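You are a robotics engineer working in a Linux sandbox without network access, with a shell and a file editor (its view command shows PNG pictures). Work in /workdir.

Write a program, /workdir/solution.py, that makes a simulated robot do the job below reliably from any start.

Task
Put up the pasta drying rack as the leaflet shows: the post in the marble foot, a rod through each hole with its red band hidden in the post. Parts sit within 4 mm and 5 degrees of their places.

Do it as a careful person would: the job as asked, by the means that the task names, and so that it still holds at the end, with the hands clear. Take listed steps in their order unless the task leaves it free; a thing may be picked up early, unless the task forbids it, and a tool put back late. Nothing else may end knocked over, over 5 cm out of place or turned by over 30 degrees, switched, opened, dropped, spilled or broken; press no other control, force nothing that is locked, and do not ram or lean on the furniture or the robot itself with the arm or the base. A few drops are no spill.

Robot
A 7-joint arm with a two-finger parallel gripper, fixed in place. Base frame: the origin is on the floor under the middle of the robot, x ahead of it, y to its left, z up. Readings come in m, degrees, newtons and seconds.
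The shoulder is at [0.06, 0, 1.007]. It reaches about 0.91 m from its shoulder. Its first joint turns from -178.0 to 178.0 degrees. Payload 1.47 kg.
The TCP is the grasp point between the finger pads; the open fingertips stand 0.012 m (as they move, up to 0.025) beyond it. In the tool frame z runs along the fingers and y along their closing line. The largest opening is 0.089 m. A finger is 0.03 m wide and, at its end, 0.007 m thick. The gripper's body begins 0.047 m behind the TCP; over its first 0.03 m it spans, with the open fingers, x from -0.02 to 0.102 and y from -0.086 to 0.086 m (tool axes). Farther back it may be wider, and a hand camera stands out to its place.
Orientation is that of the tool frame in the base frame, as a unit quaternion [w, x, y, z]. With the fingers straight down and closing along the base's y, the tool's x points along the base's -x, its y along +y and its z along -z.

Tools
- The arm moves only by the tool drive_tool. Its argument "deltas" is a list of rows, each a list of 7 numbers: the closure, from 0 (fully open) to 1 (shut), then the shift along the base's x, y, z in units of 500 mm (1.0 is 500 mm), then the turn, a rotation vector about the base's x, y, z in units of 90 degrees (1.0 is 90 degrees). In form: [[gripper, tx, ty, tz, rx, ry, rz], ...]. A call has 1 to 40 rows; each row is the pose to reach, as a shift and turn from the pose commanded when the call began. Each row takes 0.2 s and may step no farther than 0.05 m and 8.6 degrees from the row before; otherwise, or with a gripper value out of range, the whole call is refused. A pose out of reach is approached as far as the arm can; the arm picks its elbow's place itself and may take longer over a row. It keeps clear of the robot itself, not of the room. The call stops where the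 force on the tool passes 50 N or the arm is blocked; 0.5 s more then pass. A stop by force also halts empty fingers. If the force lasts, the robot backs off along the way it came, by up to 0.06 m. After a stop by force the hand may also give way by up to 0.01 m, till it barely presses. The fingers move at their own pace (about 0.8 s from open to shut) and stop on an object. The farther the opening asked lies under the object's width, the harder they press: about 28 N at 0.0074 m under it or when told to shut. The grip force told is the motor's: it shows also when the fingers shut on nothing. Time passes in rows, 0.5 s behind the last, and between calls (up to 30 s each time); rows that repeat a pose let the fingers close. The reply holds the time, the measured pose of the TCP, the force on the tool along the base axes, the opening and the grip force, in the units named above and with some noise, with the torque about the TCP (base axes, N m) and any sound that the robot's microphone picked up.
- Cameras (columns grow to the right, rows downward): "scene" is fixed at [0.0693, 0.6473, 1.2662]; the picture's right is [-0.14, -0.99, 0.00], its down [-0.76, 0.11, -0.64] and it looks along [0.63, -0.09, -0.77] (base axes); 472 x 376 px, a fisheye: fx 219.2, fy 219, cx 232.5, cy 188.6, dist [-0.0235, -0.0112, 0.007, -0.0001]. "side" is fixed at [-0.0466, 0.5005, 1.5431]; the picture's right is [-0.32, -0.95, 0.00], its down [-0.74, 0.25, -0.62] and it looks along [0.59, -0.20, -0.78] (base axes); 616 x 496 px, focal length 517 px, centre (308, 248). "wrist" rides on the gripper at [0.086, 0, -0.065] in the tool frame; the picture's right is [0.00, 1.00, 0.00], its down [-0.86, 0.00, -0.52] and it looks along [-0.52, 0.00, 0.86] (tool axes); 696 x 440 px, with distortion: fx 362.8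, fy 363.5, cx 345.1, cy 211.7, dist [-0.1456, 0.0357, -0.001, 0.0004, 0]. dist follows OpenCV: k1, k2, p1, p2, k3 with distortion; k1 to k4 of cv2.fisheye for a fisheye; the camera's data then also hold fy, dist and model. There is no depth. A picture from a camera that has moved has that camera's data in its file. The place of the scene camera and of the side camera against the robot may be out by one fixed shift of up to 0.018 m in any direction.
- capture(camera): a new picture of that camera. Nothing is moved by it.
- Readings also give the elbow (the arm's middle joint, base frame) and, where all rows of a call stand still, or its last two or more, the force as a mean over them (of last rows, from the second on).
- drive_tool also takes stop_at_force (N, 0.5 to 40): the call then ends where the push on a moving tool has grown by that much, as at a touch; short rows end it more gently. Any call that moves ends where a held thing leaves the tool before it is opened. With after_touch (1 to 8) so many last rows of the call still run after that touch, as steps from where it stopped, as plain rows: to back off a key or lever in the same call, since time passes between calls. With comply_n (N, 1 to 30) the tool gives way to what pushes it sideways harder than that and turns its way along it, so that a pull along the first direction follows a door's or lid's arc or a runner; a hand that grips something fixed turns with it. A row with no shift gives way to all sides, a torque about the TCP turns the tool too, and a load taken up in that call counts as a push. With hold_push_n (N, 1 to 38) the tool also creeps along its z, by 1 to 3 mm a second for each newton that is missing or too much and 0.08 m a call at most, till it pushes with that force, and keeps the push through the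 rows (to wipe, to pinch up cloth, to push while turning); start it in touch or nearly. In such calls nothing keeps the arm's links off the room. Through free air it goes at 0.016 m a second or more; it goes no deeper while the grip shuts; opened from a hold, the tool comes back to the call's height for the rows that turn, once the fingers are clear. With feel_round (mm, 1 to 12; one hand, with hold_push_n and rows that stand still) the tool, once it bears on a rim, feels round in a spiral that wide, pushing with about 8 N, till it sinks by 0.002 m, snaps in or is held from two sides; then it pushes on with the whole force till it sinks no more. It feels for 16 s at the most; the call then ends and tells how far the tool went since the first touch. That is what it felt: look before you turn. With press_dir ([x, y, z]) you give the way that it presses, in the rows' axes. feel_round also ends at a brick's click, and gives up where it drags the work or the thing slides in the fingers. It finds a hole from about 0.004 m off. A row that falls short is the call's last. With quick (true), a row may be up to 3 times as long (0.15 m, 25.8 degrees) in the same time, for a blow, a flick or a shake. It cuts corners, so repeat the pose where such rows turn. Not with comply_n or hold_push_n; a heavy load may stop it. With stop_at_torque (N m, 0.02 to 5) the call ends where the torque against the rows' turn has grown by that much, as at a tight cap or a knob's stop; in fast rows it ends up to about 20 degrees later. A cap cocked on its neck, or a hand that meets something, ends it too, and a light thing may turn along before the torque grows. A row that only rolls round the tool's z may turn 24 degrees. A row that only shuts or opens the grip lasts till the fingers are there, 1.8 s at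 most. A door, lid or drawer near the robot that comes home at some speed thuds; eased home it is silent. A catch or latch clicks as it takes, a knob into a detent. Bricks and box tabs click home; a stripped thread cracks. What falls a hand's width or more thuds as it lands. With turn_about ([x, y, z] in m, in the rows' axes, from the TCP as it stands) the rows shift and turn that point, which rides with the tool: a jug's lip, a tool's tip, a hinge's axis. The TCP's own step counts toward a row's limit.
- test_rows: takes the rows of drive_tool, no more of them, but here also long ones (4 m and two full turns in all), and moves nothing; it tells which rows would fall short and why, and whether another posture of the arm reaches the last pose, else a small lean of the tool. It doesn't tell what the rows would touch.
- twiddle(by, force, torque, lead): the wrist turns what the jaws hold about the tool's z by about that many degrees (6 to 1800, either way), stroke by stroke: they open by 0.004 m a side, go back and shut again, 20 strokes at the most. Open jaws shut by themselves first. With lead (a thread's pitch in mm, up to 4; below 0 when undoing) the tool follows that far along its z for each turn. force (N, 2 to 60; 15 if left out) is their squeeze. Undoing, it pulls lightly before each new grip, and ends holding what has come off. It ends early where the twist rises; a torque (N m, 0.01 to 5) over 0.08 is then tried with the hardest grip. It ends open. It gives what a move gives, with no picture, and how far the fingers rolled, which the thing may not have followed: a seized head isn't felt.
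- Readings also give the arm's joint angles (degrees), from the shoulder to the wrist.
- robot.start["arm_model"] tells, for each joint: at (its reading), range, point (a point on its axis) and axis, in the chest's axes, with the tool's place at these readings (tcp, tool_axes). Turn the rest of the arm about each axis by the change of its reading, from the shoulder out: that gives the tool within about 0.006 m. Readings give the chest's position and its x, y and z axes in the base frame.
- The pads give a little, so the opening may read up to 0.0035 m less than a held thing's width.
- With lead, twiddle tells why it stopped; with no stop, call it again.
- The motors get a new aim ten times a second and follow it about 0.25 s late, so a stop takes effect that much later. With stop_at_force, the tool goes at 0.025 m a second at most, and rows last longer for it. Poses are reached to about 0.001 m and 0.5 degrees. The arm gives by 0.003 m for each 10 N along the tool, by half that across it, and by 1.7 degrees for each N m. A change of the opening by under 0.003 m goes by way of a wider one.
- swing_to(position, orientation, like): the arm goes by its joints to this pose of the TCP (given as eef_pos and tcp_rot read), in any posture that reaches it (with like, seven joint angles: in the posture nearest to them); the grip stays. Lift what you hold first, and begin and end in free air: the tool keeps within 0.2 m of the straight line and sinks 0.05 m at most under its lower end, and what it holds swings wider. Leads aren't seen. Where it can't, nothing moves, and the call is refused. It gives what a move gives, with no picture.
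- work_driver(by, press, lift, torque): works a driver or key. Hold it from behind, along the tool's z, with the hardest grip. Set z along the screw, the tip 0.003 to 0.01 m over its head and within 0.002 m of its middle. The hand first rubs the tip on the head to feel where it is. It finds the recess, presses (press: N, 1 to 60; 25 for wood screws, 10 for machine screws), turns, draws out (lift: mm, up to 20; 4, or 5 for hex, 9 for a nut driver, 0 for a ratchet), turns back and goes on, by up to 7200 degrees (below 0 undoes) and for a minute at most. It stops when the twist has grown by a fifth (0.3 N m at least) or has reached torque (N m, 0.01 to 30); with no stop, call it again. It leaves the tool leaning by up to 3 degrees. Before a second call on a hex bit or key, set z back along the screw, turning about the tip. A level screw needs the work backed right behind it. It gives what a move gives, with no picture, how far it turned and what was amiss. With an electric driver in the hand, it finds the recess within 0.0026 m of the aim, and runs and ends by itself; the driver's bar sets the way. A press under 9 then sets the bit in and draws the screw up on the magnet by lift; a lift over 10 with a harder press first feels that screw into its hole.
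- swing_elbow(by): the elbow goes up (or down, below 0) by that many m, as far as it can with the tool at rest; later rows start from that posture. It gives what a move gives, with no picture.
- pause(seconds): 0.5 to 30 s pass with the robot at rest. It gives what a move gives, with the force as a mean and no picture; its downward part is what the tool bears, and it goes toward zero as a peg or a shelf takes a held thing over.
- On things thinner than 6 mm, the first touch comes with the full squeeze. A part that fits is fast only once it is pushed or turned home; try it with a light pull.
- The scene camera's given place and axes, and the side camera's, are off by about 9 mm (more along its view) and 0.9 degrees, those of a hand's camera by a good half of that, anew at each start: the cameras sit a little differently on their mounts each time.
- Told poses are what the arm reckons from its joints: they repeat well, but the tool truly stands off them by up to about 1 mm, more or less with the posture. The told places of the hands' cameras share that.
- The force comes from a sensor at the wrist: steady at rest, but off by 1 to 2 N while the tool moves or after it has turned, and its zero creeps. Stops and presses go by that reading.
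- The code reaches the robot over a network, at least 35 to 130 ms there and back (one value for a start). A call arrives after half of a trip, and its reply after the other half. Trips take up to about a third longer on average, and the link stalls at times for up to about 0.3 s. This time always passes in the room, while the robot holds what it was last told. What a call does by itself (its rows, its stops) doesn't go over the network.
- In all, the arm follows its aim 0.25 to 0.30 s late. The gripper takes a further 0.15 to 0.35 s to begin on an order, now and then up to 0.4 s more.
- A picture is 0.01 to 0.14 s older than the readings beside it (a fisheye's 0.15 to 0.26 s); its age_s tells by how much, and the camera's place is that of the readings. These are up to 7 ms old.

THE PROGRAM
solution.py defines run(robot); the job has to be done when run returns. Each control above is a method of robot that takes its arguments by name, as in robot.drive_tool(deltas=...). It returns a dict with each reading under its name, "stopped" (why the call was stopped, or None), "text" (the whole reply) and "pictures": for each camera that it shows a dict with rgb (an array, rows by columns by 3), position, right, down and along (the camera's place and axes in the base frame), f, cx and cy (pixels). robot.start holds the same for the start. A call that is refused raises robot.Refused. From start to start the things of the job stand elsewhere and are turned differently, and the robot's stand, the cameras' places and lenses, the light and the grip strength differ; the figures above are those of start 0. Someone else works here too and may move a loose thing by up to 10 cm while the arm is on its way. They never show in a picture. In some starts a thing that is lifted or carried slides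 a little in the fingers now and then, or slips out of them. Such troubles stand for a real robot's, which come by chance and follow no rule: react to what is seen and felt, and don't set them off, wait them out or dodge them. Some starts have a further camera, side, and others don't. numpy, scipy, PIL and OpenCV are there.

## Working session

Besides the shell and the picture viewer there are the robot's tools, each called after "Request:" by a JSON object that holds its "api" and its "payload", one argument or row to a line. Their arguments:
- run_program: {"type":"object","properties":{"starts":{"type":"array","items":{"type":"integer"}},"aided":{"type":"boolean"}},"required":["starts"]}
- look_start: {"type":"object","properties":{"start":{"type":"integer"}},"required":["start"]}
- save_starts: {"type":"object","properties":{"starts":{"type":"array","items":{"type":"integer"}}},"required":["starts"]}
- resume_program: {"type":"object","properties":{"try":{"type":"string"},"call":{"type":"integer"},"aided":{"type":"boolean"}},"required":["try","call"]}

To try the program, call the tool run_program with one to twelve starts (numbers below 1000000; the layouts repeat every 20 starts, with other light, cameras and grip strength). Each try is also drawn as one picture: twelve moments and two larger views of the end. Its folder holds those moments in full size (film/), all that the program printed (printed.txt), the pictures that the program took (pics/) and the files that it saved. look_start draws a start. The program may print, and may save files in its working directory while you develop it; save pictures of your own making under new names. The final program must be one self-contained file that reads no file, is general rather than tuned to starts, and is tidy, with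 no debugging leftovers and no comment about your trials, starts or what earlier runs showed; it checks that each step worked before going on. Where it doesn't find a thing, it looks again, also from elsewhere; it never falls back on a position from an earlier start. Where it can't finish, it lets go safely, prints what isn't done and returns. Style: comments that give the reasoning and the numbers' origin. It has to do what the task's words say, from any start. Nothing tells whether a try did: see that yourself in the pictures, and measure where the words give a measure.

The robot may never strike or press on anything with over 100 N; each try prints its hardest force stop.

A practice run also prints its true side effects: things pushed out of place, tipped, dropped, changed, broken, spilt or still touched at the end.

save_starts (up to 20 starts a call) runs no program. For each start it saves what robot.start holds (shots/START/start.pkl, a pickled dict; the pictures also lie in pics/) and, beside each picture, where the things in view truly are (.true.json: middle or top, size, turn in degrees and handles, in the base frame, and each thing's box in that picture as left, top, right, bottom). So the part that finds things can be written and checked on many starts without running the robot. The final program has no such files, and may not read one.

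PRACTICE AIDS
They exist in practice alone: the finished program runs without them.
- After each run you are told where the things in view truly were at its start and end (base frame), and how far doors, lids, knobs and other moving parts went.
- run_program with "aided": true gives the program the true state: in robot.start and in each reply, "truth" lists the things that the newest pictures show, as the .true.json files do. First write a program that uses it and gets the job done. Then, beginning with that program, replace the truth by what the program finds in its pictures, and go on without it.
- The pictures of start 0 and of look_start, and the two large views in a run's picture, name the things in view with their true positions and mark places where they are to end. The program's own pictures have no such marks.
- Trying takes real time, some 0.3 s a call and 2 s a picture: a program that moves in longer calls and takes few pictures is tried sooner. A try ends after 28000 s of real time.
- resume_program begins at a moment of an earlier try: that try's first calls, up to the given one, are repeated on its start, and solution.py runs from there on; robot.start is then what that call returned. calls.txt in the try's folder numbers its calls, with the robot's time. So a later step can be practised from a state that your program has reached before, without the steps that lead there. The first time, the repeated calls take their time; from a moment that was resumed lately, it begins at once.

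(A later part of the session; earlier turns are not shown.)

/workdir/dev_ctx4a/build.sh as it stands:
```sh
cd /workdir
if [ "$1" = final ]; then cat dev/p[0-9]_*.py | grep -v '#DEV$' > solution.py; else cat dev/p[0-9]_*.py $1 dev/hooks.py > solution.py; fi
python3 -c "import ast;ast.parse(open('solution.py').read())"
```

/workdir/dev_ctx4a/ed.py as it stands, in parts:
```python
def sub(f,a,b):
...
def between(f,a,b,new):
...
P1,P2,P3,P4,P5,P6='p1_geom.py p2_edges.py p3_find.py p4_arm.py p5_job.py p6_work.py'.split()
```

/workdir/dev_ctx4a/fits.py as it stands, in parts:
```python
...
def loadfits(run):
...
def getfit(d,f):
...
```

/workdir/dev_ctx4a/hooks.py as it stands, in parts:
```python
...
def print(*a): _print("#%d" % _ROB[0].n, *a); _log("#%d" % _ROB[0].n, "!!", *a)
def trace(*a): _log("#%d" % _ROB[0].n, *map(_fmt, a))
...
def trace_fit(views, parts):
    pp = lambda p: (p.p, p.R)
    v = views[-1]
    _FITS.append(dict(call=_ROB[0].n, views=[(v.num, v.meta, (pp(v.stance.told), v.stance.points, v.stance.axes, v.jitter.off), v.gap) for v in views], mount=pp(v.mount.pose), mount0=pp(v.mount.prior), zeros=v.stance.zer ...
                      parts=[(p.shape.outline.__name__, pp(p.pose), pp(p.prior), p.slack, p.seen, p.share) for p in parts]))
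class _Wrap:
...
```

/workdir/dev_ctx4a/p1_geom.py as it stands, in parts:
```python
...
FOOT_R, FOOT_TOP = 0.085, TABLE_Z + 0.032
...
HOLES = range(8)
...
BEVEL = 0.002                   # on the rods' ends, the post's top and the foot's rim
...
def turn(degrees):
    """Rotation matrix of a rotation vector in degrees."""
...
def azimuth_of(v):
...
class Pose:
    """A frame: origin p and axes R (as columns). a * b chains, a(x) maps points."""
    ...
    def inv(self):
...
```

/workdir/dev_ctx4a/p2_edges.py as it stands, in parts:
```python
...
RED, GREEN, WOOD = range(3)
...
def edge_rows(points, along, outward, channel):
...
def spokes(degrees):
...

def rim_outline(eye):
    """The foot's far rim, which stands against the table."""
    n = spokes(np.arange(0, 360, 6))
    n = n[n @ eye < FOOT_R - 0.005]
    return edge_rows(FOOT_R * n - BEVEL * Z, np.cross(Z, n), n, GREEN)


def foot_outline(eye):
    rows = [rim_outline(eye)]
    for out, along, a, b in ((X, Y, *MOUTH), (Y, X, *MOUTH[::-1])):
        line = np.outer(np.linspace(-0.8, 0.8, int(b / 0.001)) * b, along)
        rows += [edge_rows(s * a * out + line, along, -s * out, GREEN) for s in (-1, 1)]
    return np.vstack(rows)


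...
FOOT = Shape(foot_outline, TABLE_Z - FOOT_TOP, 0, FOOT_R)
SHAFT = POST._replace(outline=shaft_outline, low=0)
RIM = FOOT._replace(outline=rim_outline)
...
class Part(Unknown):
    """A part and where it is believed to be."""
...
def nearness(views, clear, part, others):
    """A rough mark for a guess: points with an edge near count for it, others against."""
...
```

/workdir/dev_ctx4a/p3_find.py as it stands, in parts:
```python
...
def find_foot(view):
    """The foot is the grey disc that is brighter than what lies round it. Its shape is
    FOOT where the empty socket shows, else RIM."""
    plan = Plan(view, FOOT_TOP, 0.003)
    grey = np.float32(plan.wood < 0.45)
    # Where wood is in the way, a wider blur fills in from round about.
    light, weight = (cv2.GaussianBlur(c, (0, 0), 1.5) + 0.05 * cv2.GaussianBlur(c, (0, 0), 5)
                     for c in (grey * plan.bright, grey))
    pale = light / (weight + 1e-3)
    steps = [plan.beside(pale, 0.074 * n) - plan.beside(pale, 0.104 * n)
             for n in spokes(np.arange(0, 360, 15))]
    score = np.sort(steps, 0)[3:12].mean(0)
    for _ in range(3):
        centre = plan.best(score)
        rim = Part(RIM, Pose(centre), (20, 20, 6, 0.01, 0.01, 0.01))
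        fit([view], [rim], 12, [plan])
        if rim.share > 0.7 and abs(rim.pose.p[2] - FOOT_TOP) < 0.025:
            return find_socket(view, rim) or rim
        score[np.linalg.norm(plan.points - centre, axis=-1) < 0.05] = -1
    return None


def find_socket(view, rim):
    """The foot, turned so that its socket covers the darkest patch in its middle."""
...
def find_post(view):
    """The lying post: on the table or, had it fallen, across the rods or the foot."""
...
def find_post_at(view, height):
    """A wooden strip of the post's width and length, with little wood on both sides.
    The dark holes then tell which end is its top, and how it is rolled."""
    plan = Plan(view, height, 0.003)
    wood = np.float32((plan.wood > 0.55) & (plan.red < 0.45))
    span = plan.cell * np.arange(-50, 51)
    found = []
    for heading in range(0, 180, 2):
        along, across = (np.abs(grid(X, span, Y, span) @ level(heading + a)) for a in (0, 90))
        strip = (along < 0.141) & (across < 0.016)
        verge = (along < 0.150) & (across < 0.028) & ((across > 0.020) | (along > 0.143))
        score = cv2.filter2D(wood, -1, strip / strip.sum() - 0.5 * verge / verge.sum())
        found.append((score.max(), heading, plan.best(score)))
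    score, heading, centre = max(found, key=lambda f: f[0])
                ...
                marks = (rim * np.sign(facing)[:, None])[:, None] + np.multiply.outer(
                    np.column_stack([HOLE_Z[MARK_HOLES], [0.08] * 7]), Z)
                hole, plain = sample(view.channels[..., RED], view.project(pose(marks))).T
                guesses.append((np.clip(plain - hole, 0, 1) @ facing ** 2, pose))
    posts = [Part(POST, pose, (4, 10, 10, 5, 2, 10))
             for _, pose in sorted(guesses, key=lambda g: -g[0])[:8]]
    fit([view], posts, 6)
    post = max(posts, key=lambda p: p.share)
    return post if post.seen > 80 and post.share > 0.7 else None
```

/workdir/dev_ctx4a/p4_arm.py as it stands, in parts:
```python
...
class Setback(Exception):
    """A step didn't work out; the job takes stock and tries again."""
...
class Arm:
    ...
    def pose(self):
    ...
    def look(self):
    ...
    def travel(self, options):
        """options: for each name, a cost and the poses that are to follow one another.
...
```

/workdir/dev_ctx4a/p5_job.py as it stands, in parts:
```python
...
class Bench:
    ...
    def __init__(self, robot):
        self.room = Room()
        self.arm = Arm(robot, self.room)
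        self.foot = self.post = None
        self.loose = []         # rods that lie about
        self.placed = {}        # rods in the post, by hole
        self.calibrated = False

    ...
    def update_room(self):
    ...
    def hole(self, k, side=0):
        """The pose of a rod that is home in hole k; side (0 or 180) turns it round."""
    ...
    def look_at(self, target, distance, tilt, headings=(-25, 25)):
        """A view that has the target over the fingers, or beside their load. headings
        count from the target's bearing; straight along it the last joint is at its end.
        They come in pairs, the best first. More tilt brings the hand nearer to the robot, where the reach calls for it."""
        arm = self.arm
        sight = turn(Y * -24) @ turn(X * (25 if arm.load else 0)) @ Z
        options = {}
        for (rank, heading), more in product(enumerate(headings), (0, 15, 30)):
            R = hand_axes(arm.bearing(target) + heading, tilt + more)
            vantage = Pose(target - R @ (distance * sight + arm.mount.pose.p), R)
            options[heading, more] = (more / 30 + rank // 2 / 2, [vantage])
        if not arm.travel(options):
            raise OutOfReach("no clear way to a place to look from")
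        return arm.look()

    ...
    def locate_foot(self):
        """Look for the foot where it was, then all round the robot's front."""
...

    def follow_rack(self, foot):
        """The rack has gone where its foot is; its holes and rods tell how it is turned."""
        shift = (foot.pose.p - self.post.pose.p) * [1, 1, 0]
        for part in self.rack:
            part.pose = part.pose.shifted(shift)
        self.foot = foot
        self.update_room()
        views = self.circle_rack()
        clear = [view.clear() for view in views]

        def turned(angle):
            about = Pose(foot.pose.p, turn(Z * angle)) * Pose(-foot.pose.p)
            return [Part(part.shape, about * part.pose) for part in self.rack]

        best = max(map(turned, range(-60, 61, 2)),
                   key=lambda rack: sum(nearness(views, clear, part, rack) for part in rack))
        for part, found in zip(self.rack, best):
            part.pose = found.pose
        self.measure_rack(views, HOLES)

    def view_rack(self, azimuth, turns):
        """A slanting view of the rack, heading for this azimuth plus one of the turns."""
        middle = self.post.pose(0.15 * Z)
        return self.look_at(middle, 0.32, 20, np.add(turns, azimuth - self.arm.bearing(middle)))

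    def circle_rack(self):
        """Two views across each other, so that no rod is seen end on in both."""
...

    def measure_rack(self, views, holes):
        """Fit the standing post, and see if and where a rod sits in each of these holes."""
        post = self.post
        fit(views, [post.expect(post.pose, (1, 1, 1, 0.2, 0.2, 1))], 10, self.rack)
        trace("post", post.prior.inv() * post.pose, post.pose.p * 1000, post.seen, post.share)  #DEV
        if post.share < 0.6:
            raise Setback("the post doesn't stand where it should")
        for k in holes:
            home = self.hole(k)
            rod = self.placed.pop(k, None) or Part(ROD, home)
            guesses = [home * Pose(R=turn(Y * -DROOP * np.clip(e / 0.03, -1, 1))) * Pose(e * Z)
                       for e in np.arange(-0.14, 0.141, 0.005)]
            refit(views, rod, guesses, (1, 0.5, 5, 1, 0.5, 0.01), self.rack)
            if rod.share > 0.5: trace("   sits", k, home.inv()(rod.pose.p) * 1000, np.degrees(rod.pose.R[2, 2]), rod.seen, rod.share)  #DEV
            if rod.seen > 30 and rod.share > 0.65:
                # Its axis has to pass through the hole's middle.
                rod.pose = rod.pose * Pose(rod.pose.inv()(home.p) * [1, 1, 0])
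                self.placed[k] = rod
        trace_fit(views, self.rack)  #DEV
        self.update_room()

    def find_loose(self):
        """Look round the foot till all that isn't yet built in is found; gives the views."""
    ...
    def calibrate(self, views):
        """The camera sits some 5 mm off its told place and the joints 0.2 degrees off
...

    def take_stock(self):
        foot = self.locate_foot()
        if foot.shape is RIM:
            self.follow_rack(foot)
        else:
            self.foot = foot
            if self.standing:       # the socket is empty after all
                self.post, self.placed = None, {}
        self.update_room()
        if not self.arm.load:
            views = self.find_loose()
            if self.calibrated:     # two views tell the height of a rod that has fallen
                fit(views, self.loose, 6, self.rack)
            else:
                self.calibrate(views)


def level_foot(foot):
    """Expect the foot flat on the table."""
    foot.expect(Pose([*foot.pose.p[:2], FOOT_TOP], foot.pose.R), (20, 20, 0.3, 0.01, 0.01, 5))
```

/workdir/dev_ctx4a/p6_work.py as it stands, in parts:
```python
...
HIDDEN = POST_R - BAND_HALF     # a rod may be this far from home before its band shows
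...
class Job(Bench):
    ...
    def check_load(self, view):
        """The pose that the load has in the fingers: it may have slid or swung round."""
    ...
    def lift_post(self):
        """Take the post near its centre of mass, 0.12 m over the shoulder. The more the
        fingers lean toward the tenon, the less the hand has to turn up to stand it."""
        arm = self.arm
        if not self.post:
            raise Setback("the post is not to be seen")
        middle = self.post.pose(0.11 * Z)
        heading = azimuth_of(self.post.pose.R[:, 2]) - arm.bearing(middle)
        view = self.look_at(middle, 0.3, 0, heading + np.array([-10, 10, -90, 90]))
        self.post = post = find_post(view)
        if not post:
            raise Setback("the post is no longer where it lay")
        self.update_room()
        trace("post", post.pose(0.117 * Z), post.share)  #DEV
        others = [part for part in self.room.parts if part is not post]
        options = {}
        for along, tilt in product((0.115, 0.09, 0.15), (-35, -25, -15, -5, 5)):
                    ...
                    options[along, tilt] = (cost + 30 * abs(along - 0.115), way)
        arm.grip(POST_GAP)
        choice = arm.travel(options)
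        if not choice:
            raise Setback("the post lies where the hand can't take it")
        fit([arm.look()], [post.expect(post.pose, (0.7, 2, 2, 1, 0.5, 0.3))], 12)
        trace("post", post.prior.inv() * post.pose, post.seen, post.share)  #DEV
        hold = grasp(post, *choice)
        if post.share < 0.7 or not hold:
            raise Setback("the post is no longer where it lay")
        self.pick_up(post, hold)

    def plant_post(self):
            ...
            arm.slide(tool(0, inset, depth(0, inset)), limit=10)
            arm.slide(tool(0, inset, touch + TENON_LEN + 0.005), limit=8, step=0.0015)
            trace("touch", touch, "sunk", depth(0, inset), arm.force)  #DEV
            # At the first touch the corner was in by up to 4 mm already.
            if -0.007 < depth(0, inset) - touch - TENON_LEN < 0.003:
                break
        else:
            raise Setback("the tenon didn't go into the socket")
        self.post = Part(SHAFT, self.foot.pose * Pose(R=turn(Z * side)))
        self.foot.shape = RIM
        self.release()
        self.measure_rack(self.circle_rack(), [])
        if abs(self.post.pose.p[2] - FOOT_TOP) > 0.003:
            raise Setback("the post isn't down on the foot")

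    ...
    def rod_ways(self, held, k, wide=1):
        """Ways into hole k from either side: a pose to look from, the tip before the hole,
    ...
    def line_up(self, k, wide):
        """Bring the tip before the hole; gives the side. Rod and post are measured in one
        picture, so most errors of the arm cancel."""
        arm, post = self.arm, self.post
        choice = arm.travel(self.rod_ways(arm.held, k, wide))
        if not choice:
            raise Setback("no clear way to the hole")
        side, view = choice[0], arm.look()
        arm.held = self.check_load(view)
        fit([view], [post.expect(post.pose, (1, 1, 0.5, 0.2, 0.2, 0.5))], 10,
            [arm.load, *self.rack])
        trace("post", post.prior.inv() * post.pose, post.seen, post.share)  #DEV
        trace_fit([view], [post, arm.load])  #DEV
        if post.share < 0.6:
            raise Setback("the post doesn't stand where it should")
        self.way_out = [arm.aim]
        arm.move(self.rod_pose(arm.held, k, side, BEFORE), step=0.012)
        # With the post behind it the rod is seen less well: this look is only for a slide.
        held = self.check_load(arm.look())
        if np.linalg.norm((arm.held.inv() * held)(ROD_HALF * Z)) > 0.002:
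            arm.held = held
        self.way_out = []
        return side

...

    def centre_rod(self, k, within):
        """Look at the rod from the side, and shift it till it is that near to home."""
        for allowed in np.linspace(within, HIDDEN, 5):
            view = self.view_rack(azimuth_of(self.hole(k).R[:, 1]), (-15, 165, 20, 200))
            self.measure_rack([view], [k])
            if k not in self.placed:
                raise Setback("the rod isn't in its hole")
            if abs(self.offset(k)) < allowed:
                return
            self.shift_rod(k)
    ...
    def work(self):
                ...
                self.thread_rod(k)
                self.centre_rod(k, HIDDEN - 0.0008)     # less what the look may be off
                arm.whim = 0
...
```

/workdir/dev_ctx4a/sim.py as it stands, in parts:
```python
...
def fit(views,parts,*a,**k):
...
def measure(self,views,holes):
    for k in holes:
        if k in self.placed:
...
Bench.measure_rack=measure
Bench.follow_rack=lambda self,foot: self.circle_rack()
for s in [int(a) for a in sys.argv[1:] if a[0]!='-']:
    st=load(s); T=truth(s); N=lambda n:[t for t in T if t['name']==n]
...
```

View /workdir/pics/m.png

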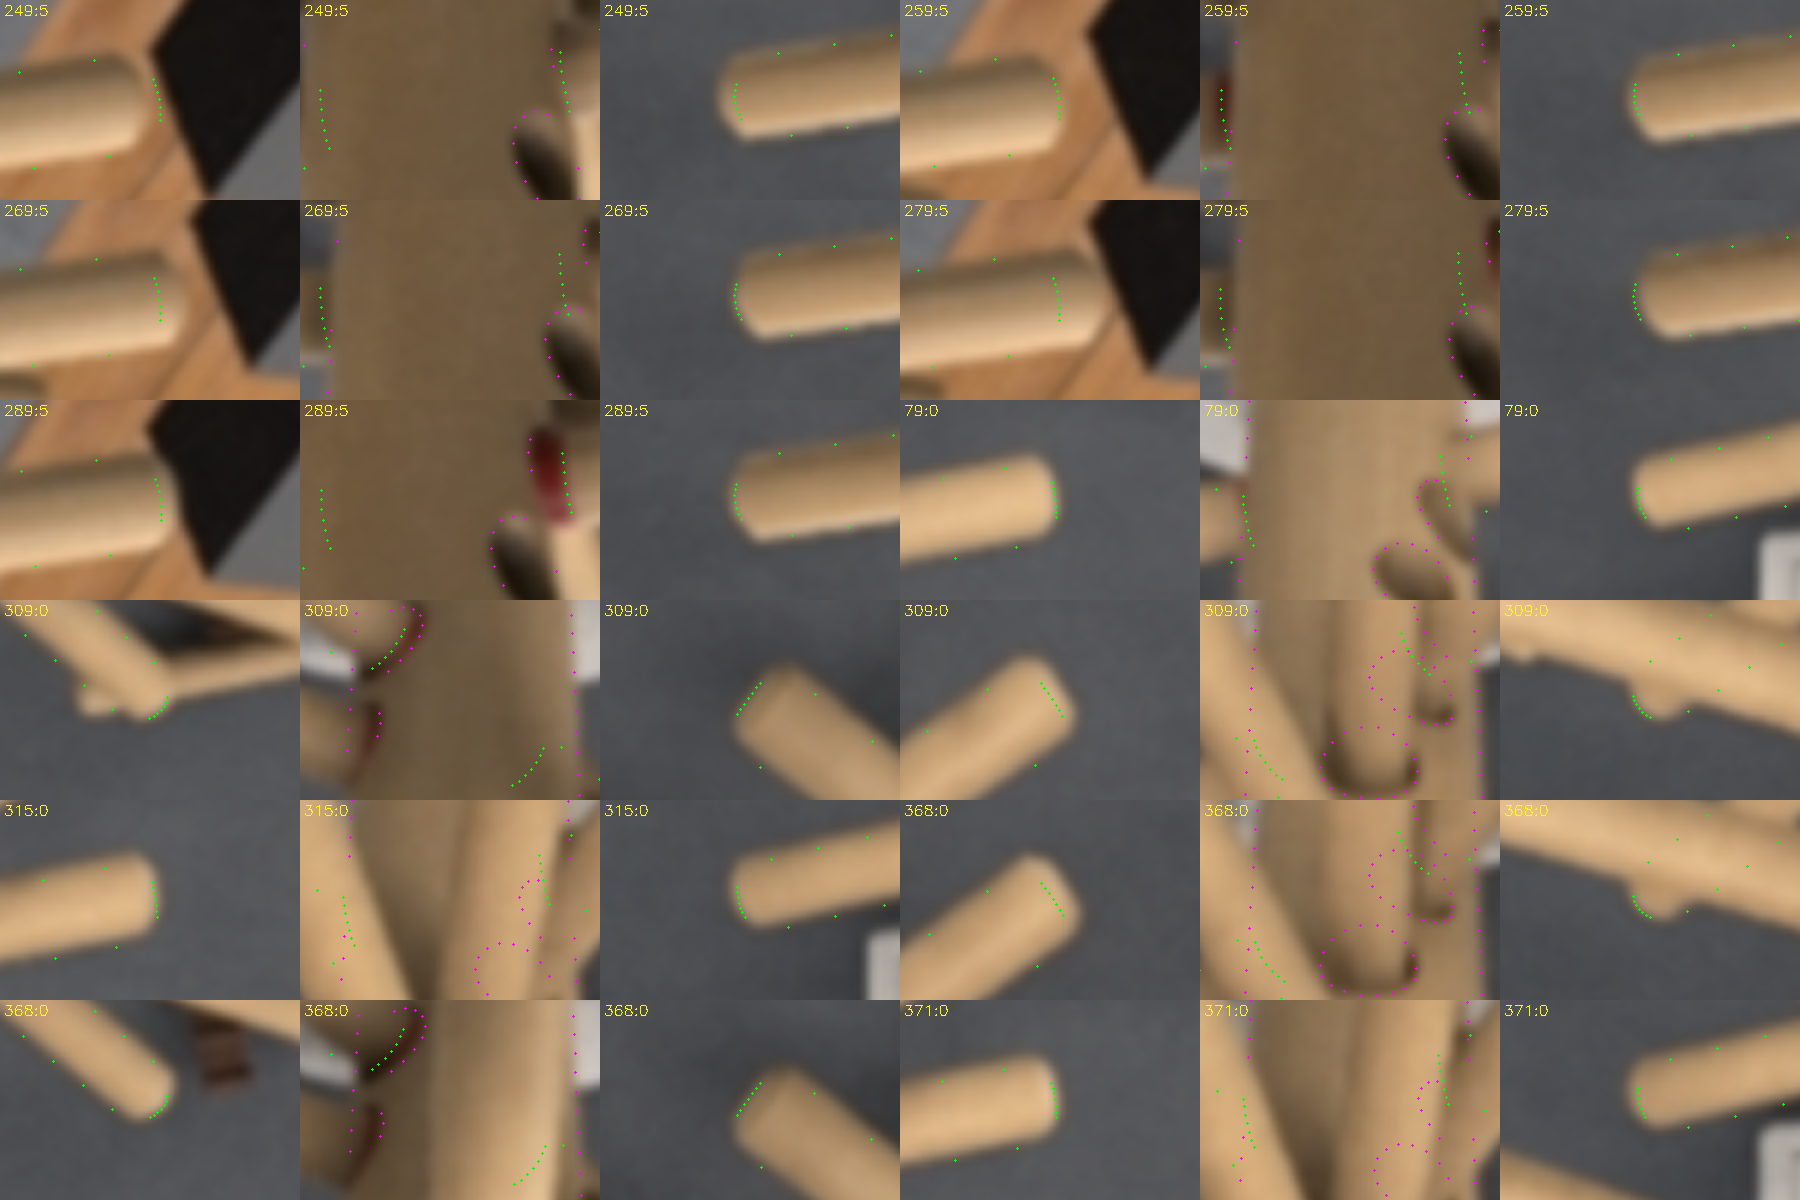

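```bash
cd /workdir; ls runs/011_start29/pics | grep png | tr '\n' ' ' | cut -c1-1500; python3 dev/fits.py 011_start29 | awk '$1>=282 && $1<=380' | cut -c1-110 | grep -E "rim|foot"
```

```text
000_scene.png 000_side.png 000_wrist.png 004_wrist.png 008_wrist.png 012_wrist.png 015_wrist.png 019_wrist.png 023_wrist.png 026_wrist.png 030_wrist.png 035_wrist.png 045_wrist.png 064_wrist.png 068_wrist.png 074_wrist.png 087_wrist.png 090_wrist.png 103_wrist.png 106_wrist.png 116_wrist.png 119_wrist.png 132_wrist.png 136_wrist.png 150_wrist.png 153_wrist.png 165_wrist.png 177_wrist.png 182_wrist.png 189_wrist.png 193_wrist.png 204_wrist.png 216_wrist.png 219_wrist.png 226_wrist.png 230_wrist.png 241_wrist.png 245_wrist.png 256_wrist.png 259_wrist.png 270_wrist.png 281_wrist.png 286_wrist.png 293_wrist.png 296_wrist.png 307_wrist.png 318_wrist.png 321_wrist.png 336_wrist.png 339_wrist.png 342_wrist.png 345_wrist.png 349_wrist.png 354_wrist.png 357_wrist.png 360_wrist.png 363_wrist.png 366_wrist.png 370_wrist.png 373_wrist.png 377_wrist.png 380_wrist.png 384_wrist.png 388_wrist.png 391_wrist.png 394_wrist.png 398_wrist.png 402_wrist.png 406_wrist.png 410_wrist.png 413_wrist.png 416_wrist.png 419_wrist.png 422_wrist.png 426_wrist.png 429_wrist.png 432_wrist.png 439_wrist.png 442_wrist.png 452_wrist.png 464_wrist.png 468_wrist.png 471_wrist.png 
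288 [46] [('rim_', 11, 0.55)]
288 [46] [('rim_', 28, 0.32)]
288 [46] [('rim_', 19, 0.05)]
291 [47] [('rim_', 9, 0.45)]
291 [47] [('rim_', 23, 0.3)]
291 [47] [('rim_', 12, 0.2)]
294 [48] [('rim_', 19, 0.0)]
294 [48] [('rim_', 27, 0.0)]
294 [48] [('rim_', 32, 0.16)]
297 [49] [('rim_', 13, 0.65)]
297 [49] [('rim_', 25, 0.2)]
297 [49] [('rim_', 32, 0.28)]
301 [50] [('rim_', 16, 0.3)]
301 [50] [('rim_', 13, 0.25)]
301 [50] [('rim_', 18, 0.0)]
305 [51] [('rim_', 32, 0.03)]
305 [51] [('rim_', 34, 0.0)]
305 [51] [('rim_', 31, 0.0)]
308 [52] [('rim_', 28, 1.0)]
308 [52] [('foot', 79, 0.37)]
308 [52] [('rim_', 29, 1.0)]
321 [56] [('rim_', 4, 0.2)]
321 [56] [('rim_', 29, 0.24)]
321 [56] [('rim_', 30, 0.2)]
324 [57] [('rim_', 9, 0.45)]
324 [57] [('rim_', 20, 0.0)]
324 [57] [('rim_', 8, 0.15)]
327 [58] [('rim_', 20, 0.0)]
327 [58] [('rim_', 0, 0.0)]
327 [58] [('rim_', 24, 0.21)]
330 [59] [('rim_', 12, 0.6)]
330 [59] [('rim_', 15, 0.3)]
330 [59] [('rim_', 21, 0.24)]
334 [60] [('rim_', 13, 0.3)]
334 [60] [('rim_', 11, 0.2)]
334 [60] [('rim_', 18, 0.0)]
338 [61] [('rim_', 32, 0.03)]
338 [61] [('rim_', 33, 0.0)]
338 [61] [('rim_', 30, 0.0)]
341 [62] [('rim_', 13, 0.65)]
341 [62] [('rim_', 1, 0.05)]
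341 [62] [('rim_', 32, 0.22)]
344 [63] [('rim_', 34, 0.0)]
344 [63] [('rim_', 34, 0.0)]
344 [63] [('rim_', 35, 0.11)]
347 [64] [('rim_', 4, 0.2)]
347 [64] [('rim_', 19, 0.25)]
347 [64] [('rim_', 31, 0.0)]
351 [65] [('rim_', 32, 0.09)]
351 [65] [('rim_', 32, 0.19)]
351 [65] [('rim_', 32, 0.06)]
355 [66] [('rim_', 13, 0.0)]
355 [66] [('rim_', 11, 0.3)]
355 [66] [('rim_', 7, 0.1)]
359 [67] [('rim_', 3, 0.15)]
359 [67] [('rim_', 29, 0.24)]
359 [67] [('rim_', 30, 0.27)]
362 [68] [('rim_', 9, 0.45)]
362 [68] [('rim_', 20, 0.0)]
362 [68] [('rim_', 7, 0.15)]
365 [69] [('rim_', 0, 0.0)]
365 [69] [('rim_', 32, 0.0)]
365 [69] [('rim_', 18, 0.0)]
368 [70] [('rim_', 22, 1.0)]
368 [70] [('foot', 72, 0.44)]
368 [70] [('rim_', 24, 1.0)]
```

```bash
cd /workdir/runs/011_start29/pics; python3 ../../../dev/mont.py 3 0.85 336_wrist.png 339_wrist.png 357_wrist.png 366_wrist.png 422_wrist.png 432_wrist.png; ls /workdir/pics/m.png pics 2>&1
```

```text
ls: cannot access 'pics': No such file or directory
/workdir/pics/m.png
```

View /workdir/pics/m.png

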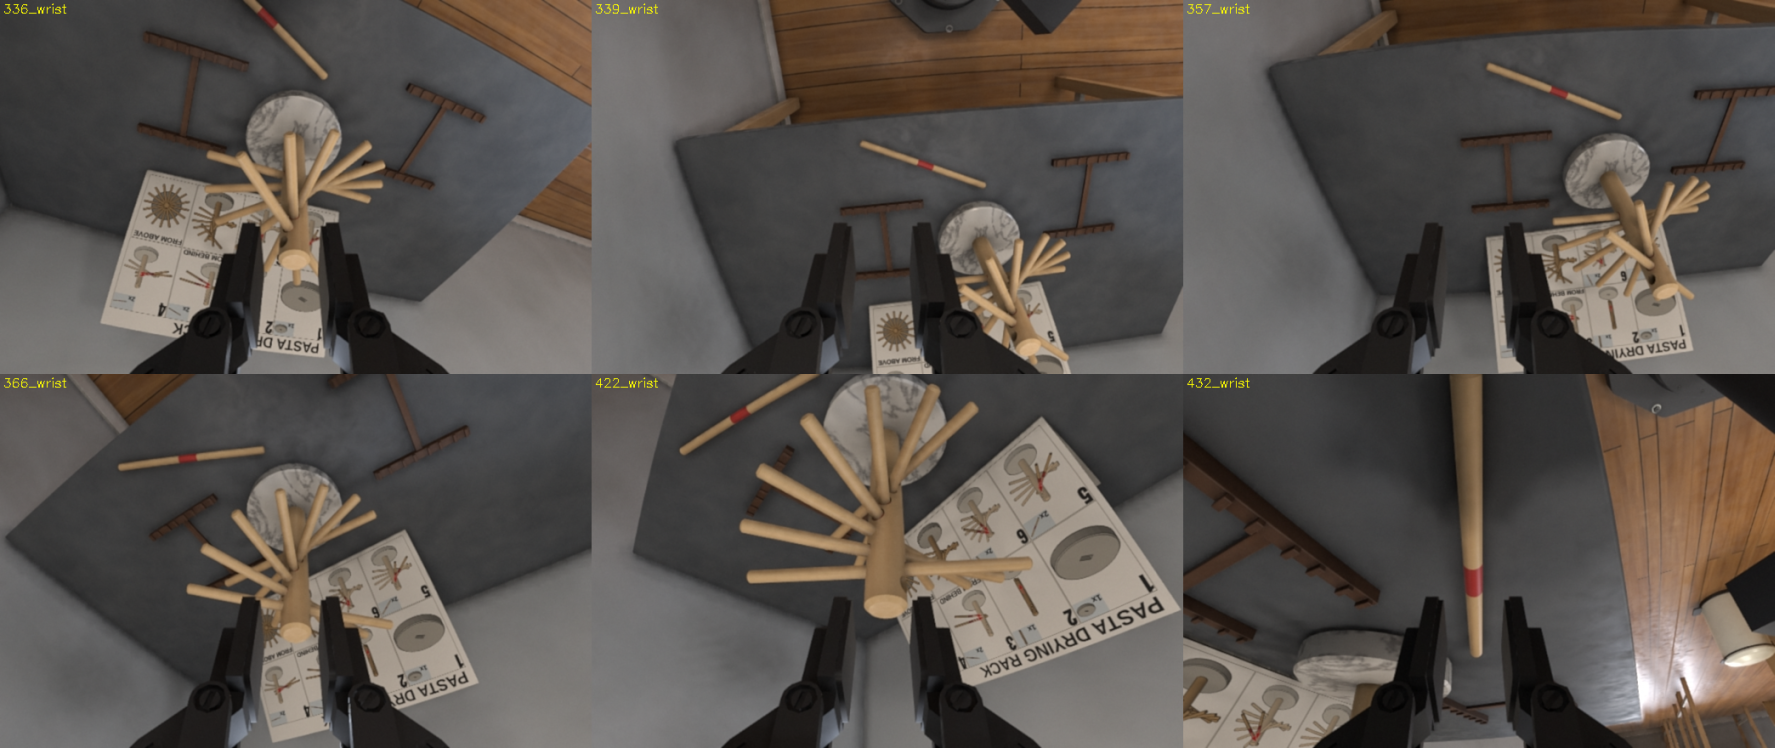

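```bash
cd /workdir/dev; cat ed.py; cat > /tmp/e.py <<'E'
from ed import *
sub(P2,'''def rim_outline(eye):
    """The foot's far rim, which stands against the table."""
    n = spokes(np.arange(0, 360, 6))
    n = n[n @ eye < FOOT_R - 0.005]
    return edge_rows(FOOT_R * n - BEVEL * Z, np.cross(Z, n), n, GREEN)


def foot_outline(eye):
    rows = [rim_outline(eye)]
''','''def rim_outline(_):
    n = spokes(np.arange(0, 360, 6))
    return edge_rows(FOOT_R * n - BEVEL * Z, np.cross(Z, n), n, GREEN)


def foot_outline(eye):
    """The socket, and the rim's far half: only that stands sharply against the table."""
    rim = rim_outline(eye)
    rows = [rim[rim[:, 6:9] @ eye < FOOT_R - 0.005]]
''')
sub(P3,'''    wood = np.float32((plan.wood > 0.55) & (plan.red < 0.45))
''','''    # What is out of sight may be wood or not.
    wood = np.float32(np.where(plan.valid, (plan.wood > 0.55) & (plan.red < 0.45), 0.5))
''')
sub(P3,'''    return post if post.seen > 80 and post.share > 0.7 else None''','''    # The holes form a helix, so a fit that is a hole or two off still agrees to 3/4.
    return post if post.seen > 80 and post.share > 0.8 else None''')
E
python3 /tmp/e.py 2>&1 || PYTHONPATH=. python3 /tmp/e.py
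cat > t16.py <<'E'
# rerun find_foot / find_post on all recorded views where they were tried
from fits import *
import os
which=sys.argv[1]
for run in sys.argv[2:]:
    d,F=loadfits(run); done=set()
    for f in F:
        n=f['views'][0][0]
        if len(f['views'])>1 or n in done: continue
        if which=='foot' and f['parts'][0][0]=='rim_outline':
            done.add(n); V,_=getfit(d,f); r=find_foot(V[0])
            print(run,f['call'],r and (r.shape.outline.__name__,r.pose.p,r.seen,round(r.share,2)))
        if which=='post' and f['parts'][0][0]=='post_outline' and len(f['parts'])==8:
            done.add(n); V,_=getfit(d,f); r=find_post(V[0])
            print(run,f['call'],r and (r.pose(0.117*Z),r.seen,round(r.share,2)))
E
cd ..; python3 dev/t16.py foot 011_start{29,20,21,22,27,32} & python3 dev/t16.py post 011_start{20,21,22,27,29,32} > /tmp/b.txt; wait; cat /tmp/b.txt
```

```text
def sub(f,a,b):
    f='/workdir/dev/'+f; t=open(f).read(); assert t.count(a)==1,(f,a,t.count(a)); open(f,'w').write(t.replace(a,b))
def between(f,a,b,new):
    f='/workdir/dev/'+f; t=open(f).read(); i=t.index(a); j=t.index(b,i) if b else len(t); open(f,'w').write(t[:i]+new+t[j:])
P1,P2,P3,P4,P5,P6='p1_geom.py p2_edges.py p3_find.py p4_arm.py p5_job.py p6_work.py'.split()
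Traceback (most recent call last):
  File "/tmp/e.py", line 1, in <module>
    from ed import *
ModuleNotFoundError: No module named 'ed'
011_start29 4 ('foot_outline', array([0.5416, 0.4057, 0.7597]), np.int64(80), np.float64(1.0))
011_start29 288 ('rim_outline', array([0.5353, 0.4066, 0.7711]), np.int64(39), np.float64(1.0))
011_start29 291 ('rim_outline', array([0.5352, 0.4063, 0.7725]), np.int64(32), np.float64(1.0))
011_start29 294 None
011_start29 297 ('rim_outline', array([0.5349, 0.4076, 0.7708]), np.int64(37), np.float64(1.0))
011_start29 301 None
011_start29 305 None
011_start29 308 ('rim_outline', array([0.5353, 0.4053, 0.7725]), np.int64(54), np.float64(1.0))
011_start29 321 ('rim_outline', array([0.5344, 0.4069, 0.7735]), np.int64(28), np.float64(0.96))
011_start29 324 ('rim_outline', array([0.5349, 0.406 , 0.7718]), np.int64(34), np.float64(1.0))
011_start29 327 None
011_start29 330 ('rim_outline', array([0.5333, 0.4063, 0.773 ]), np.int64(39), np.float64(0.97))
011_start29 334 None
011_start29 338 None
011_start29 341 ('rim_outline', array([0.5348, 0.4067, 0.7713]), np.int64(36), np.float64(0.94))
011_start29 344 None
011_start29 347 ('rim_outline', array([0.5343, 0.4067, 0.7726]), np.int64(28), np.float64(1.0))
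011_start29 351 None
011_start29 355 None
011_start29 359 None
011_start29 362 ('rim_outline', array([0.5357, 0.4067, 0.7724]), np.int64(34), np.float64(1.0))
011_start29 365 None
011_start29 368 ('rim_outline', array([0.5309, 0.4066, 0.7735]), np.int64(51), np.float64(1.0))
011_start20 4 ('foot_outline', array([0.5466, 0.4189, 0.7584]), np.int64(80), np.float64(1.0))
011_start20 65 ('foot_outline', array([0.5376, 0.4083, 0.7696]), np.int64(80), np.float64(1.0))
011_start20 94 ('foot_outline', array([0.5362, 0.4088, 0.7687]), np.int64(82), np.float64(1.0))
011_start21 4 ('foot_outline', array([0.459 , 0.0176, 0.7731]), np.int64(85), np.float64(1.0))
011_start22 4 ('foot_outline', array([0.5099, 0.0076, 0.7569]), np.int64(84), np.float64(1.0))
011_start22 300 ('rim_outline', array([0.5147, 0.01  , 0.7716]), np.int64(22), np.float64(1.0))
011_start22 303 ('rim_outline', array([0.5142, 0.0105, 0.7711]), np.int64(25), np.float64(1.0))
011_start27 4 None
011_start32 4 ('foot_outline', array([ 0.4661, -0.0435,  0.7758]), np.int64(92), np.float64(1.0))
011_start20 7 (array([0.7604, 0.1326, 0.7482]), np.int64(199), np.float64(0.93))
011_start20 25 (array([0.7489, 0.1181, 0.7583]), np.int64(170), np.float64(0.98))
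011_start20 97 (array([0.7525, 0.1132, 0.7536]), np.int64(106), np.float64(0.82))
011_start20 100 (array([0.7519, 0.1163, 0.757 ]), np.int64(189), np.float64(0.98))
011_start20 103 (array([0.7509, 0.1157, 0.7589]), np.int64(171), np.float64(0.96))
011_start21 7 (array([ 0.4079, -0.3369,  0.7581]), np.int64(193), np.float64(0.99))
011_start21 25 (array([ 0.4125, -0.3442,  0.7591]), np.int64(169), np.float64(0.98))
011_start22 7 None
011_start22 25 (array([ 0.4624, -0.3449,  0.7585]), np.int64(186), np.float64(0.99))
011_start27 7 (array([ 0.4638, -0.5453,  0.7563]), np.int64(185), np.float64(0.97))
011_start27 31 (array([ 0.4618, -0.5454,  0.7595]), np.int64(172), np.float64(0.99))
011_start29 7 (array([0.7569, 0.1174, 0.7503]), np.int64(201), np.float64(0.94))
011_start29 25 (array([0.7482, 0.1173, 0.7591]), np.int64(166), np.float64(0.98))
011_start32 7 None
011_start32 10 (array([ 0.4106, -0.4004,  0.7602]), np.int64(197), np.float64(0.98))
011_start32 28 (array([ 0.4115, -0.3962,  0.7588]), np.int64(167), np.float64(0.98))
```

```bash
cd /workdir; python3 dev/fits.py 011_start27 | head -8 | cut -c1-200;  python3 dev/fits.py 011_start22 | grep post | head -3 | cut -c1-250;  python3 dev/fits.py 011_start32 | grep post | head -4 | cut -c1-250; cd runs; python3 ../dev/mont.py 2 1 011_start27/pics/00[1-5]_wrist.png 011_start22/pics/00[6-9]_wrist.png 011_start32/pics/00[6-9]_wrist.png 011_start29/pics/410_wrist.png
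```

```text
4 [1] [('rim_', 34, 1.0)]
4 [1] [('foot', 80, 1.0)]
7 [2] [('post', 181, 0.33), ('post', 175, 0.31), ('post', 179, 0.13), ('post', 182, 0.34), ('post', 177, 0.33), ('post', 171, 0.16), ('post', 174, 0.33), ('post', 175, 0.31)]
7 [2] [('post', 185, 0.97), ('post', 185, 0.97), ('post', 185, 0.97), ('post', 188, 0.68), ('post', 185, 0.96), ('post', 185, 0.97), ('post', 185, 0.97), ('post', 189, 0.42)]
7 [2] [('rod_', 76, 1.0)]
7 [2] [('rod_', 76, 1.0)]
7 [2] [('rod_', 76, 1.0)]
7 [2] [('rod_', 76, 1.0)]
7 [2] [('post', 190, 0.71), ('post', 190, 0.69), ('post', 190, 0.71), ('post', 190, 0.7), ('post', 190, 0.69), ('post', 190, 0.69), ('post', 190, 0.7), ('post', 190, 0.69)]
25 [8] [('post', 186, 0.99), ('post', 186, 0.99), ('post', 186, 0.99), ('post', 186, 0.99), ('post', 185, 0.99), ('post', 186, 0.99), ('post', 186, 0.99), ('post', 186, 0.99)]
29 [9] [('post', 120, 0.99)]
7 [2] [('post', 203, 0.2), ('post', 194, 0.41), ('post', 202, 0.32), ('post', 204, 0.38), ('post', 204, 0.32), ('post', 196, 0.36), ('post', 187, 0.38), ('post', 201, 0.36)]
7 [2] [('post', 189, 0.33), ('post', 187, 0.35), ('post', 190, 0.13), ('post', 201, 0.16), ('post', 204, 0.3), ('post', 189, 0.35), ('post', 200, 0.14), ('post', 188, 0.34)]
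7 [2] [('post', 182, 0.37), ('post', 182, 0.39), ('post', 183, 0.34), ('post', 187, 0.36), ('post', 182, 0.32), ('post', 180, 0.35), ('post', 183, 0.2), ('post', 184, 0.36)]
10 [3] [('post', 197, 0.98), ('post', 197, 0.98), ('post', 196, 0.98), ('post', 197, 0.98), ('post', 197, 0.98), ('post', 197, 0.98), ('post', 197, 0.98), ('post', 197, 0.98)]
```

View /workdir/pics/m.png

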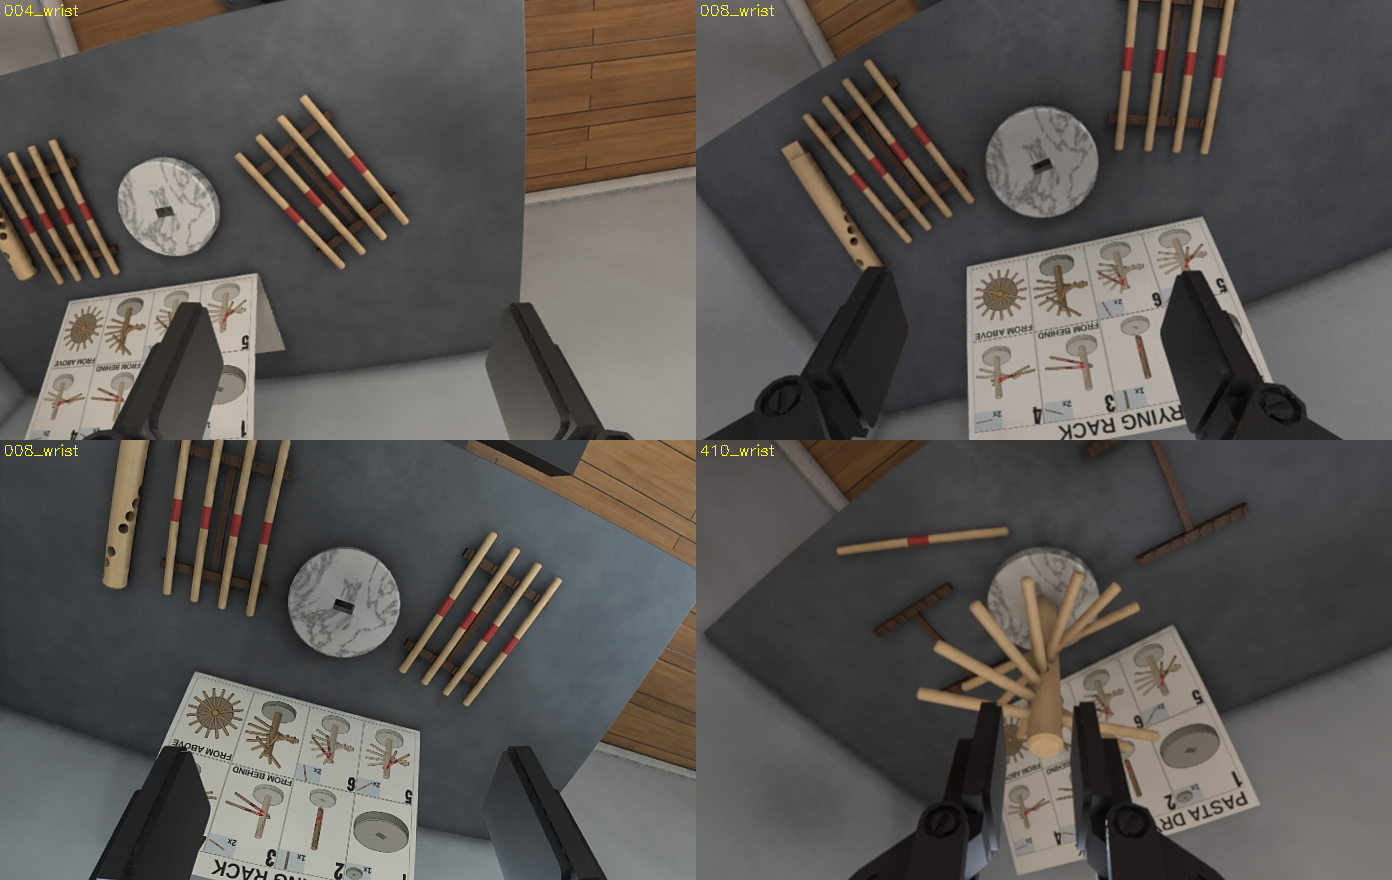

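```bash
cd /workdir/dev; cat > /tmp/e.py <<'E'
from ed import *
between(P2,'def rim_outline(_):','    for out, along, a, b in','''def rim_outline(eye, near=None):
    """The foot's far rim, which stands sharply against the table. near adds the other
    half, at that height on the foot's side."""
    n = spokes(np.arange(0, 360, 6))
    rows = edge_rows(FOOT_R * n - BEVEL * Z, np.cross(Z, n), n, GREEN)
    far = n @ eye < FOOT_R - 0.005
    if near is None:
        return rows[far]
    rows[~far, 2] = near
    return rows


def foot_outline(eye):
    rows = [rim_outline(eye)]
''')
between(P3,'''        rim = Part(RIM, Pose(centre)''','''        if rim.share > 0.7''','''        # Rods may hide the far rim. The light decides which edge of the near side shows.
        rims = [Part(FOOT._replace(outline=partial(rim_outline, near=near)), Pose(centre),
                     (20, 20, 6, 0.01, 0.01, 0.01)) for near in (None, -BEVEL, FOOT.low)]
        fit([view], rims, 12, [plan])
        rim = max(rims, key=lambda rim: 2 * rim.agree - rim.seen)
''')
sub(P3,"return find_socket(view, rim) or rim","return find_socket(view, rim) or Part(RIM, rim.pose)")
sub('hooks.py',"p.shape.outline.__name__","getattr(p.shape.outline,'__name__','rim_outline')")

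between(P5,'    def follow_rack(self, foot):','    def view_rack','''    def move_rack(self, pose):
        """Believe the post to stand at this pose, and its rods to have gone with it."""
        change = pose * self.post.pose.inv()
        for part in self.rack:
            part.pose = change * part.pose

    def follow_rack(self):
        """The rack has gone where its foot is; its holes and rods tell how it is turned."""
        centre = self.foot.pose.p
        self.move_rack(Pose(centre, self.seat.R))
        views = self.circle_rack()
        clear = [view.clear() for view in views]

        def mark(angle):
            about = Pose(centre, turn(Z * angle)) * Pose(-centre)
            rack = [Part(part.shape, about * part.pose) for part in self.rack]
            return sum(nearness(views, clear, part, rack) for part in rack)

        self.seat = self.post.pose * Pose(R=turn(Z * max(range(-60, 61, 2), key=mark)))
        self.measure_rack(views, HOLES)

''')
between(P5,'    def measure_rack(self','        for k in holes:','''    def measure_post(self, views):
        """Fit the standing post. One view tells little of its distance, so every fit starts
        from its seat: the pose at which two views last saw it."""
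        self.move_rack(self.seat)
        post = Part(SHAFT, self.seat, (1, 1, 0.7, 0.2, 0.2, 0.7))
        fit(views, [post], 10, [rod for rod in (self.arm.load, *self.placed.values()) if rod])
        trace("post", post.prior.inv() * post.pose, post.pose.p * 1000, post.seen, post.share)  #DEV
        if post.share < 0.6:
            raise Setback("the post doesn't stand where it should")
        self.move_rack(post.pose)
        if len(views) > 1:
            self.seat = post.pose

    def measure_rack(self, views, holes):
        """Fit the standing post, and see if and where a rod sits in each of these holes."""
        self.measure_post(views)
''')
sub(P5,'''        self.foot = self.post = None
''','''        self.foot = self.post = self.seat = None
''')
between(P5,'    def take_stock(self):','def level_foot','''    def find_rack(self):
        if self.standing:
            with suppress(Setback):     # most likely it is where it was
                self.measure_rack(self.circle_rack(), HOLES)
                return
        self.foot = self.locate_foot()
        if self.standing and self.foot.shape is FOOT:       # the socket is empty after all
            self.post, self.placed = None, {}
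        self.update_room()
        if self.standing:
            self.follow_rack()

    def take_stock(self):
        self.find_rack()
        if self.arm.load:
            return
        before = self.loose
        views = self.find_loose()
        if not self.calibrated:
            self.calibrate(views)
            return
        for rod in self.loose:      # it takes two views to tell how high a fallen rod lies
            if all(np.linalg.norm(rod.pose.p - old.pose.p) > 0.01 for old in before):
                with suppress(OutOfReach):
                    views.append(self.look_at(rod.pose.p, 0.4, 5, (-80, 80, -50, 50)))
        fit(views, self.loose, 8, self.rack)


''')
between(P6,'''        arm, post = self.arm, self.post
        choice = arm.travel(self.rod_ways''','''        self.way_out = [arm.aim]
''','''        arm = self.arm
        choice = arm.travel(self.rod_ways(arm.held, k, wide))
        if not choice:
            raise Setback("no clear way to the hole")
        side, view = choice[0], arm.look()
        arm.held = self.check_load(view)
        self.measure_post([view])
        trace_fit([view], [self.post, arm.load])  #DEV
''')
sub(P6,'''        self.post = Part(SHAFT, self.foot.pose * Pose(R=turn(Z * side)))
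        self.foot.shape = RIM
''','''        self.seat = self.foot.pose * Pose(R=turn(Z * side))
        self.post = Part(SHAFT, self.seat)
''')
between(P6,'    def centre_rod','            self.measure_rack([view], [k])','''    def centre_rod(self, k, within):
        """Look at the rod from the side, and shift it till it is that near to home. The
        place to look from changes, since a wooden floor behind an end can mislead."""
        for allowed, aside in zip(np.linspace(within, HIDDEN, 5), (-15, 20, -25, 12, -15)):
            view = self.view_rack(azimuth_of(self.hole(k).R[:, 1]),
                                  (aside, 180 + aside, -aside, 180 - aside))
''')
sub(P6,"self.centre_rod(k, HIDDEN - 0.0008)     # less what the look may be off","self.centre_rod(k, HIDDEN / 2)      # the other half is for the look's error")
sub(P6,'''        middle = self.post.pose(0.11 * Z)
''','''        middle = self.post.pose(0.09 * Z)
''')
sub(P6,"view = self.look_at(middle, 0.3, 0,","view = self.look_at(middle, 0.32, 0,")
sub(P6,'''        if post.share < 0.7 or not hold:''','''        if post.share < 0.8 or not hold:''')
sub('sim.py',"Bench.follow_rack=lambda self,foot: self.circle_rack()\n","")
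E
PYTHONPATH=. python3 /tmp/e.py; cd ..; python3 dev/t16.py foot 011_start{29,20,21,22,27,32} > /tmp/a.txt & python3 dev/t16.py foot $(ls runs | grep -E '^00[79]') > /tmp/b.txt; wait; cat /tmp/a.txt /tmp/b.txt | sed 's/np.int64//;s/np.float64//;s/array//'
```

```text
011_start29 4 ('foot_outline', ([0.5416, 0.4057, 0.7597]), (80), (1.0))
011_start29 288 ('rim_outline', ([0.5353, 0.4066, 0.7711]), 0, 0.0)
011_start29 291 ('rim_outline', ([0.5352, 0.4063, 0.7725]), 0, 0.0)
011_start29 294 None
011_start29 297 ('rim_outline', ([0.5349, 0.4076, 0.7708]), 0, 0.0)
011_start29 301 None
011_start29 305 None
011_start29 308 ('rim_outline', ([0.5353, 0.4053, 0.7725]), 0, 0.0)
011_start29 321 ('rim_outline', ([0.5344, 0.4069, 0.7735]), 0, 0.0)
011_start29 324 ('rim_outline', ([0.5349, 0.406 , 0.7718]), 0, 0.0)
011_start29 327 None
011_start29 330 ('rim_outline', ([0.5333, 0.4063, 0.773 ]), 0, 0.0)
011_start29 334 None
011_start29 338 None
011_start29 341 ('rim_outline', ([0.5348, 0.4067, 0.7713]), 0, 0.0)
011_start29 344 None
011_start29 347 ('rim_outline', ([0.5343, 0.4067, 0.7726]), 0, 0.0)
011_start29 351 None
011_start29 355 None
011_start29 359 ('rim_outline', ([0.5378, 0.4078, 0.7689]), 0, 0.0)
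011_start29 362 ('rim_outline', ([0.5357, 0.4067, 0.7724]), 0, 0.0)
011_start29 365 None
011_start29 368 ('rim_outline', ([0.5309, 0.4066, 0.7735]), 0, 0.0)
011_start20 4 ('foot_outline', ([0.5466, 0.4189, 0.7584]), (80), (1.0))
011_start20 65 ('foot_outline', ([0.5376, 0.4083, 0.7696]), (80), (1.0))
011_start20 94 ('foot_outline', ([0.5362, 0.4088, 0.7687]), (82), (1.0))
011_start21 4 ('foot_outline', ([0.4591, 0.0174, 0.7725]), (85), (1.0))
011_start22 4 ('foot_outline', ([0.5102, 0.0073, 0.756 ]), (84), (1.0))
011_start22 300 ('rim_outline', ([0.5147, 0.01  , 0.7716]), 0, 0.0)
011_start22 303 ('rim_outline', ([0.5142, 0.0105, 0.7711]), 0, 0.0)
011_start27 4 ('foot_outline', ([ 0.5193, -0.1914,  0.7658]), (80), (1.0))
011_start32 4 ('foot_outline', ([ 0.4661, -0.0435,  0.7758]), (92), (1.0))
007_start0 4 ('foot_outline', ([0.5378, 0.4084, 0.7632]), (80), (1.0))
007_start0 52 ('rim_outline', ([0.5345, 0.4075, 0.7706]), 0, 0.0)
007_start0 108 ('rim_outline', ([0.5346, 0.4063, 0.7717]), 0, 0.0)
007_start0 204 ('foot_outline', ([0.434 , 0.3496, 0.7675]), (83), (1.0))
007_start16 4 ('foot_outline', ([ 0.4682, -0.0468,  0.7749]), (83), (1.0))
007_start16 254 ('rim_outline', ([ 0.4635, -0.0378,  0.7701]), 0, 0.0)
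007_start16 264 ('foot_outline', ([ 0.4651, -0.0394,  0.7704]), (82), (0.96))
007_start16 268 ('foot_outline', ([ 0.4653, -0.0394,  0.7695]), (82), (1.0))
007_start2 4 ('foot_outline', ([0.5197, 0.0166, 0.764 ]), (88), (1.0))
007_start2 98 ('rim_outline', ([0.5184, 0.0079, 0.7673]), 0, 0.0)
007_start2 190 ('rim_outline', ([0.4021, 0.0279, 0.7703]), 0, 0.0)
007_start5 4 ('foot_outline', ([0.3875, 0.4094, 0.7699]), (76), (1.0))
007_start5 38 ('foot_outline', ([0.3927, 0.4065, 0.77  ]), (87), (1.0))
007_start5 111 ('rim_outline', ([0.3973, 0.4044, 0.7655]), 0, 0.0)
007_start5 124 ('rim_outline', ([0.3976, 0.4053, 0.7656]), 0, 0.0)
009_start2 4 ('foot_outline', ([0.5191, 0.0165, 0.7638]), (88), (1.0))
009_start3 4 ('foot_outline', ([ 0.523 , -0.1921,  0.7591]), (71), (1.0))
009_start3 215 ('rim_outline', ([ 0.515 , -0.1898,  0.7717]), 0, 0.0)
009_start4 4 ('foot_outline', ([0.4635, 0.396 , 0.7497]), (82), (1.0))
```

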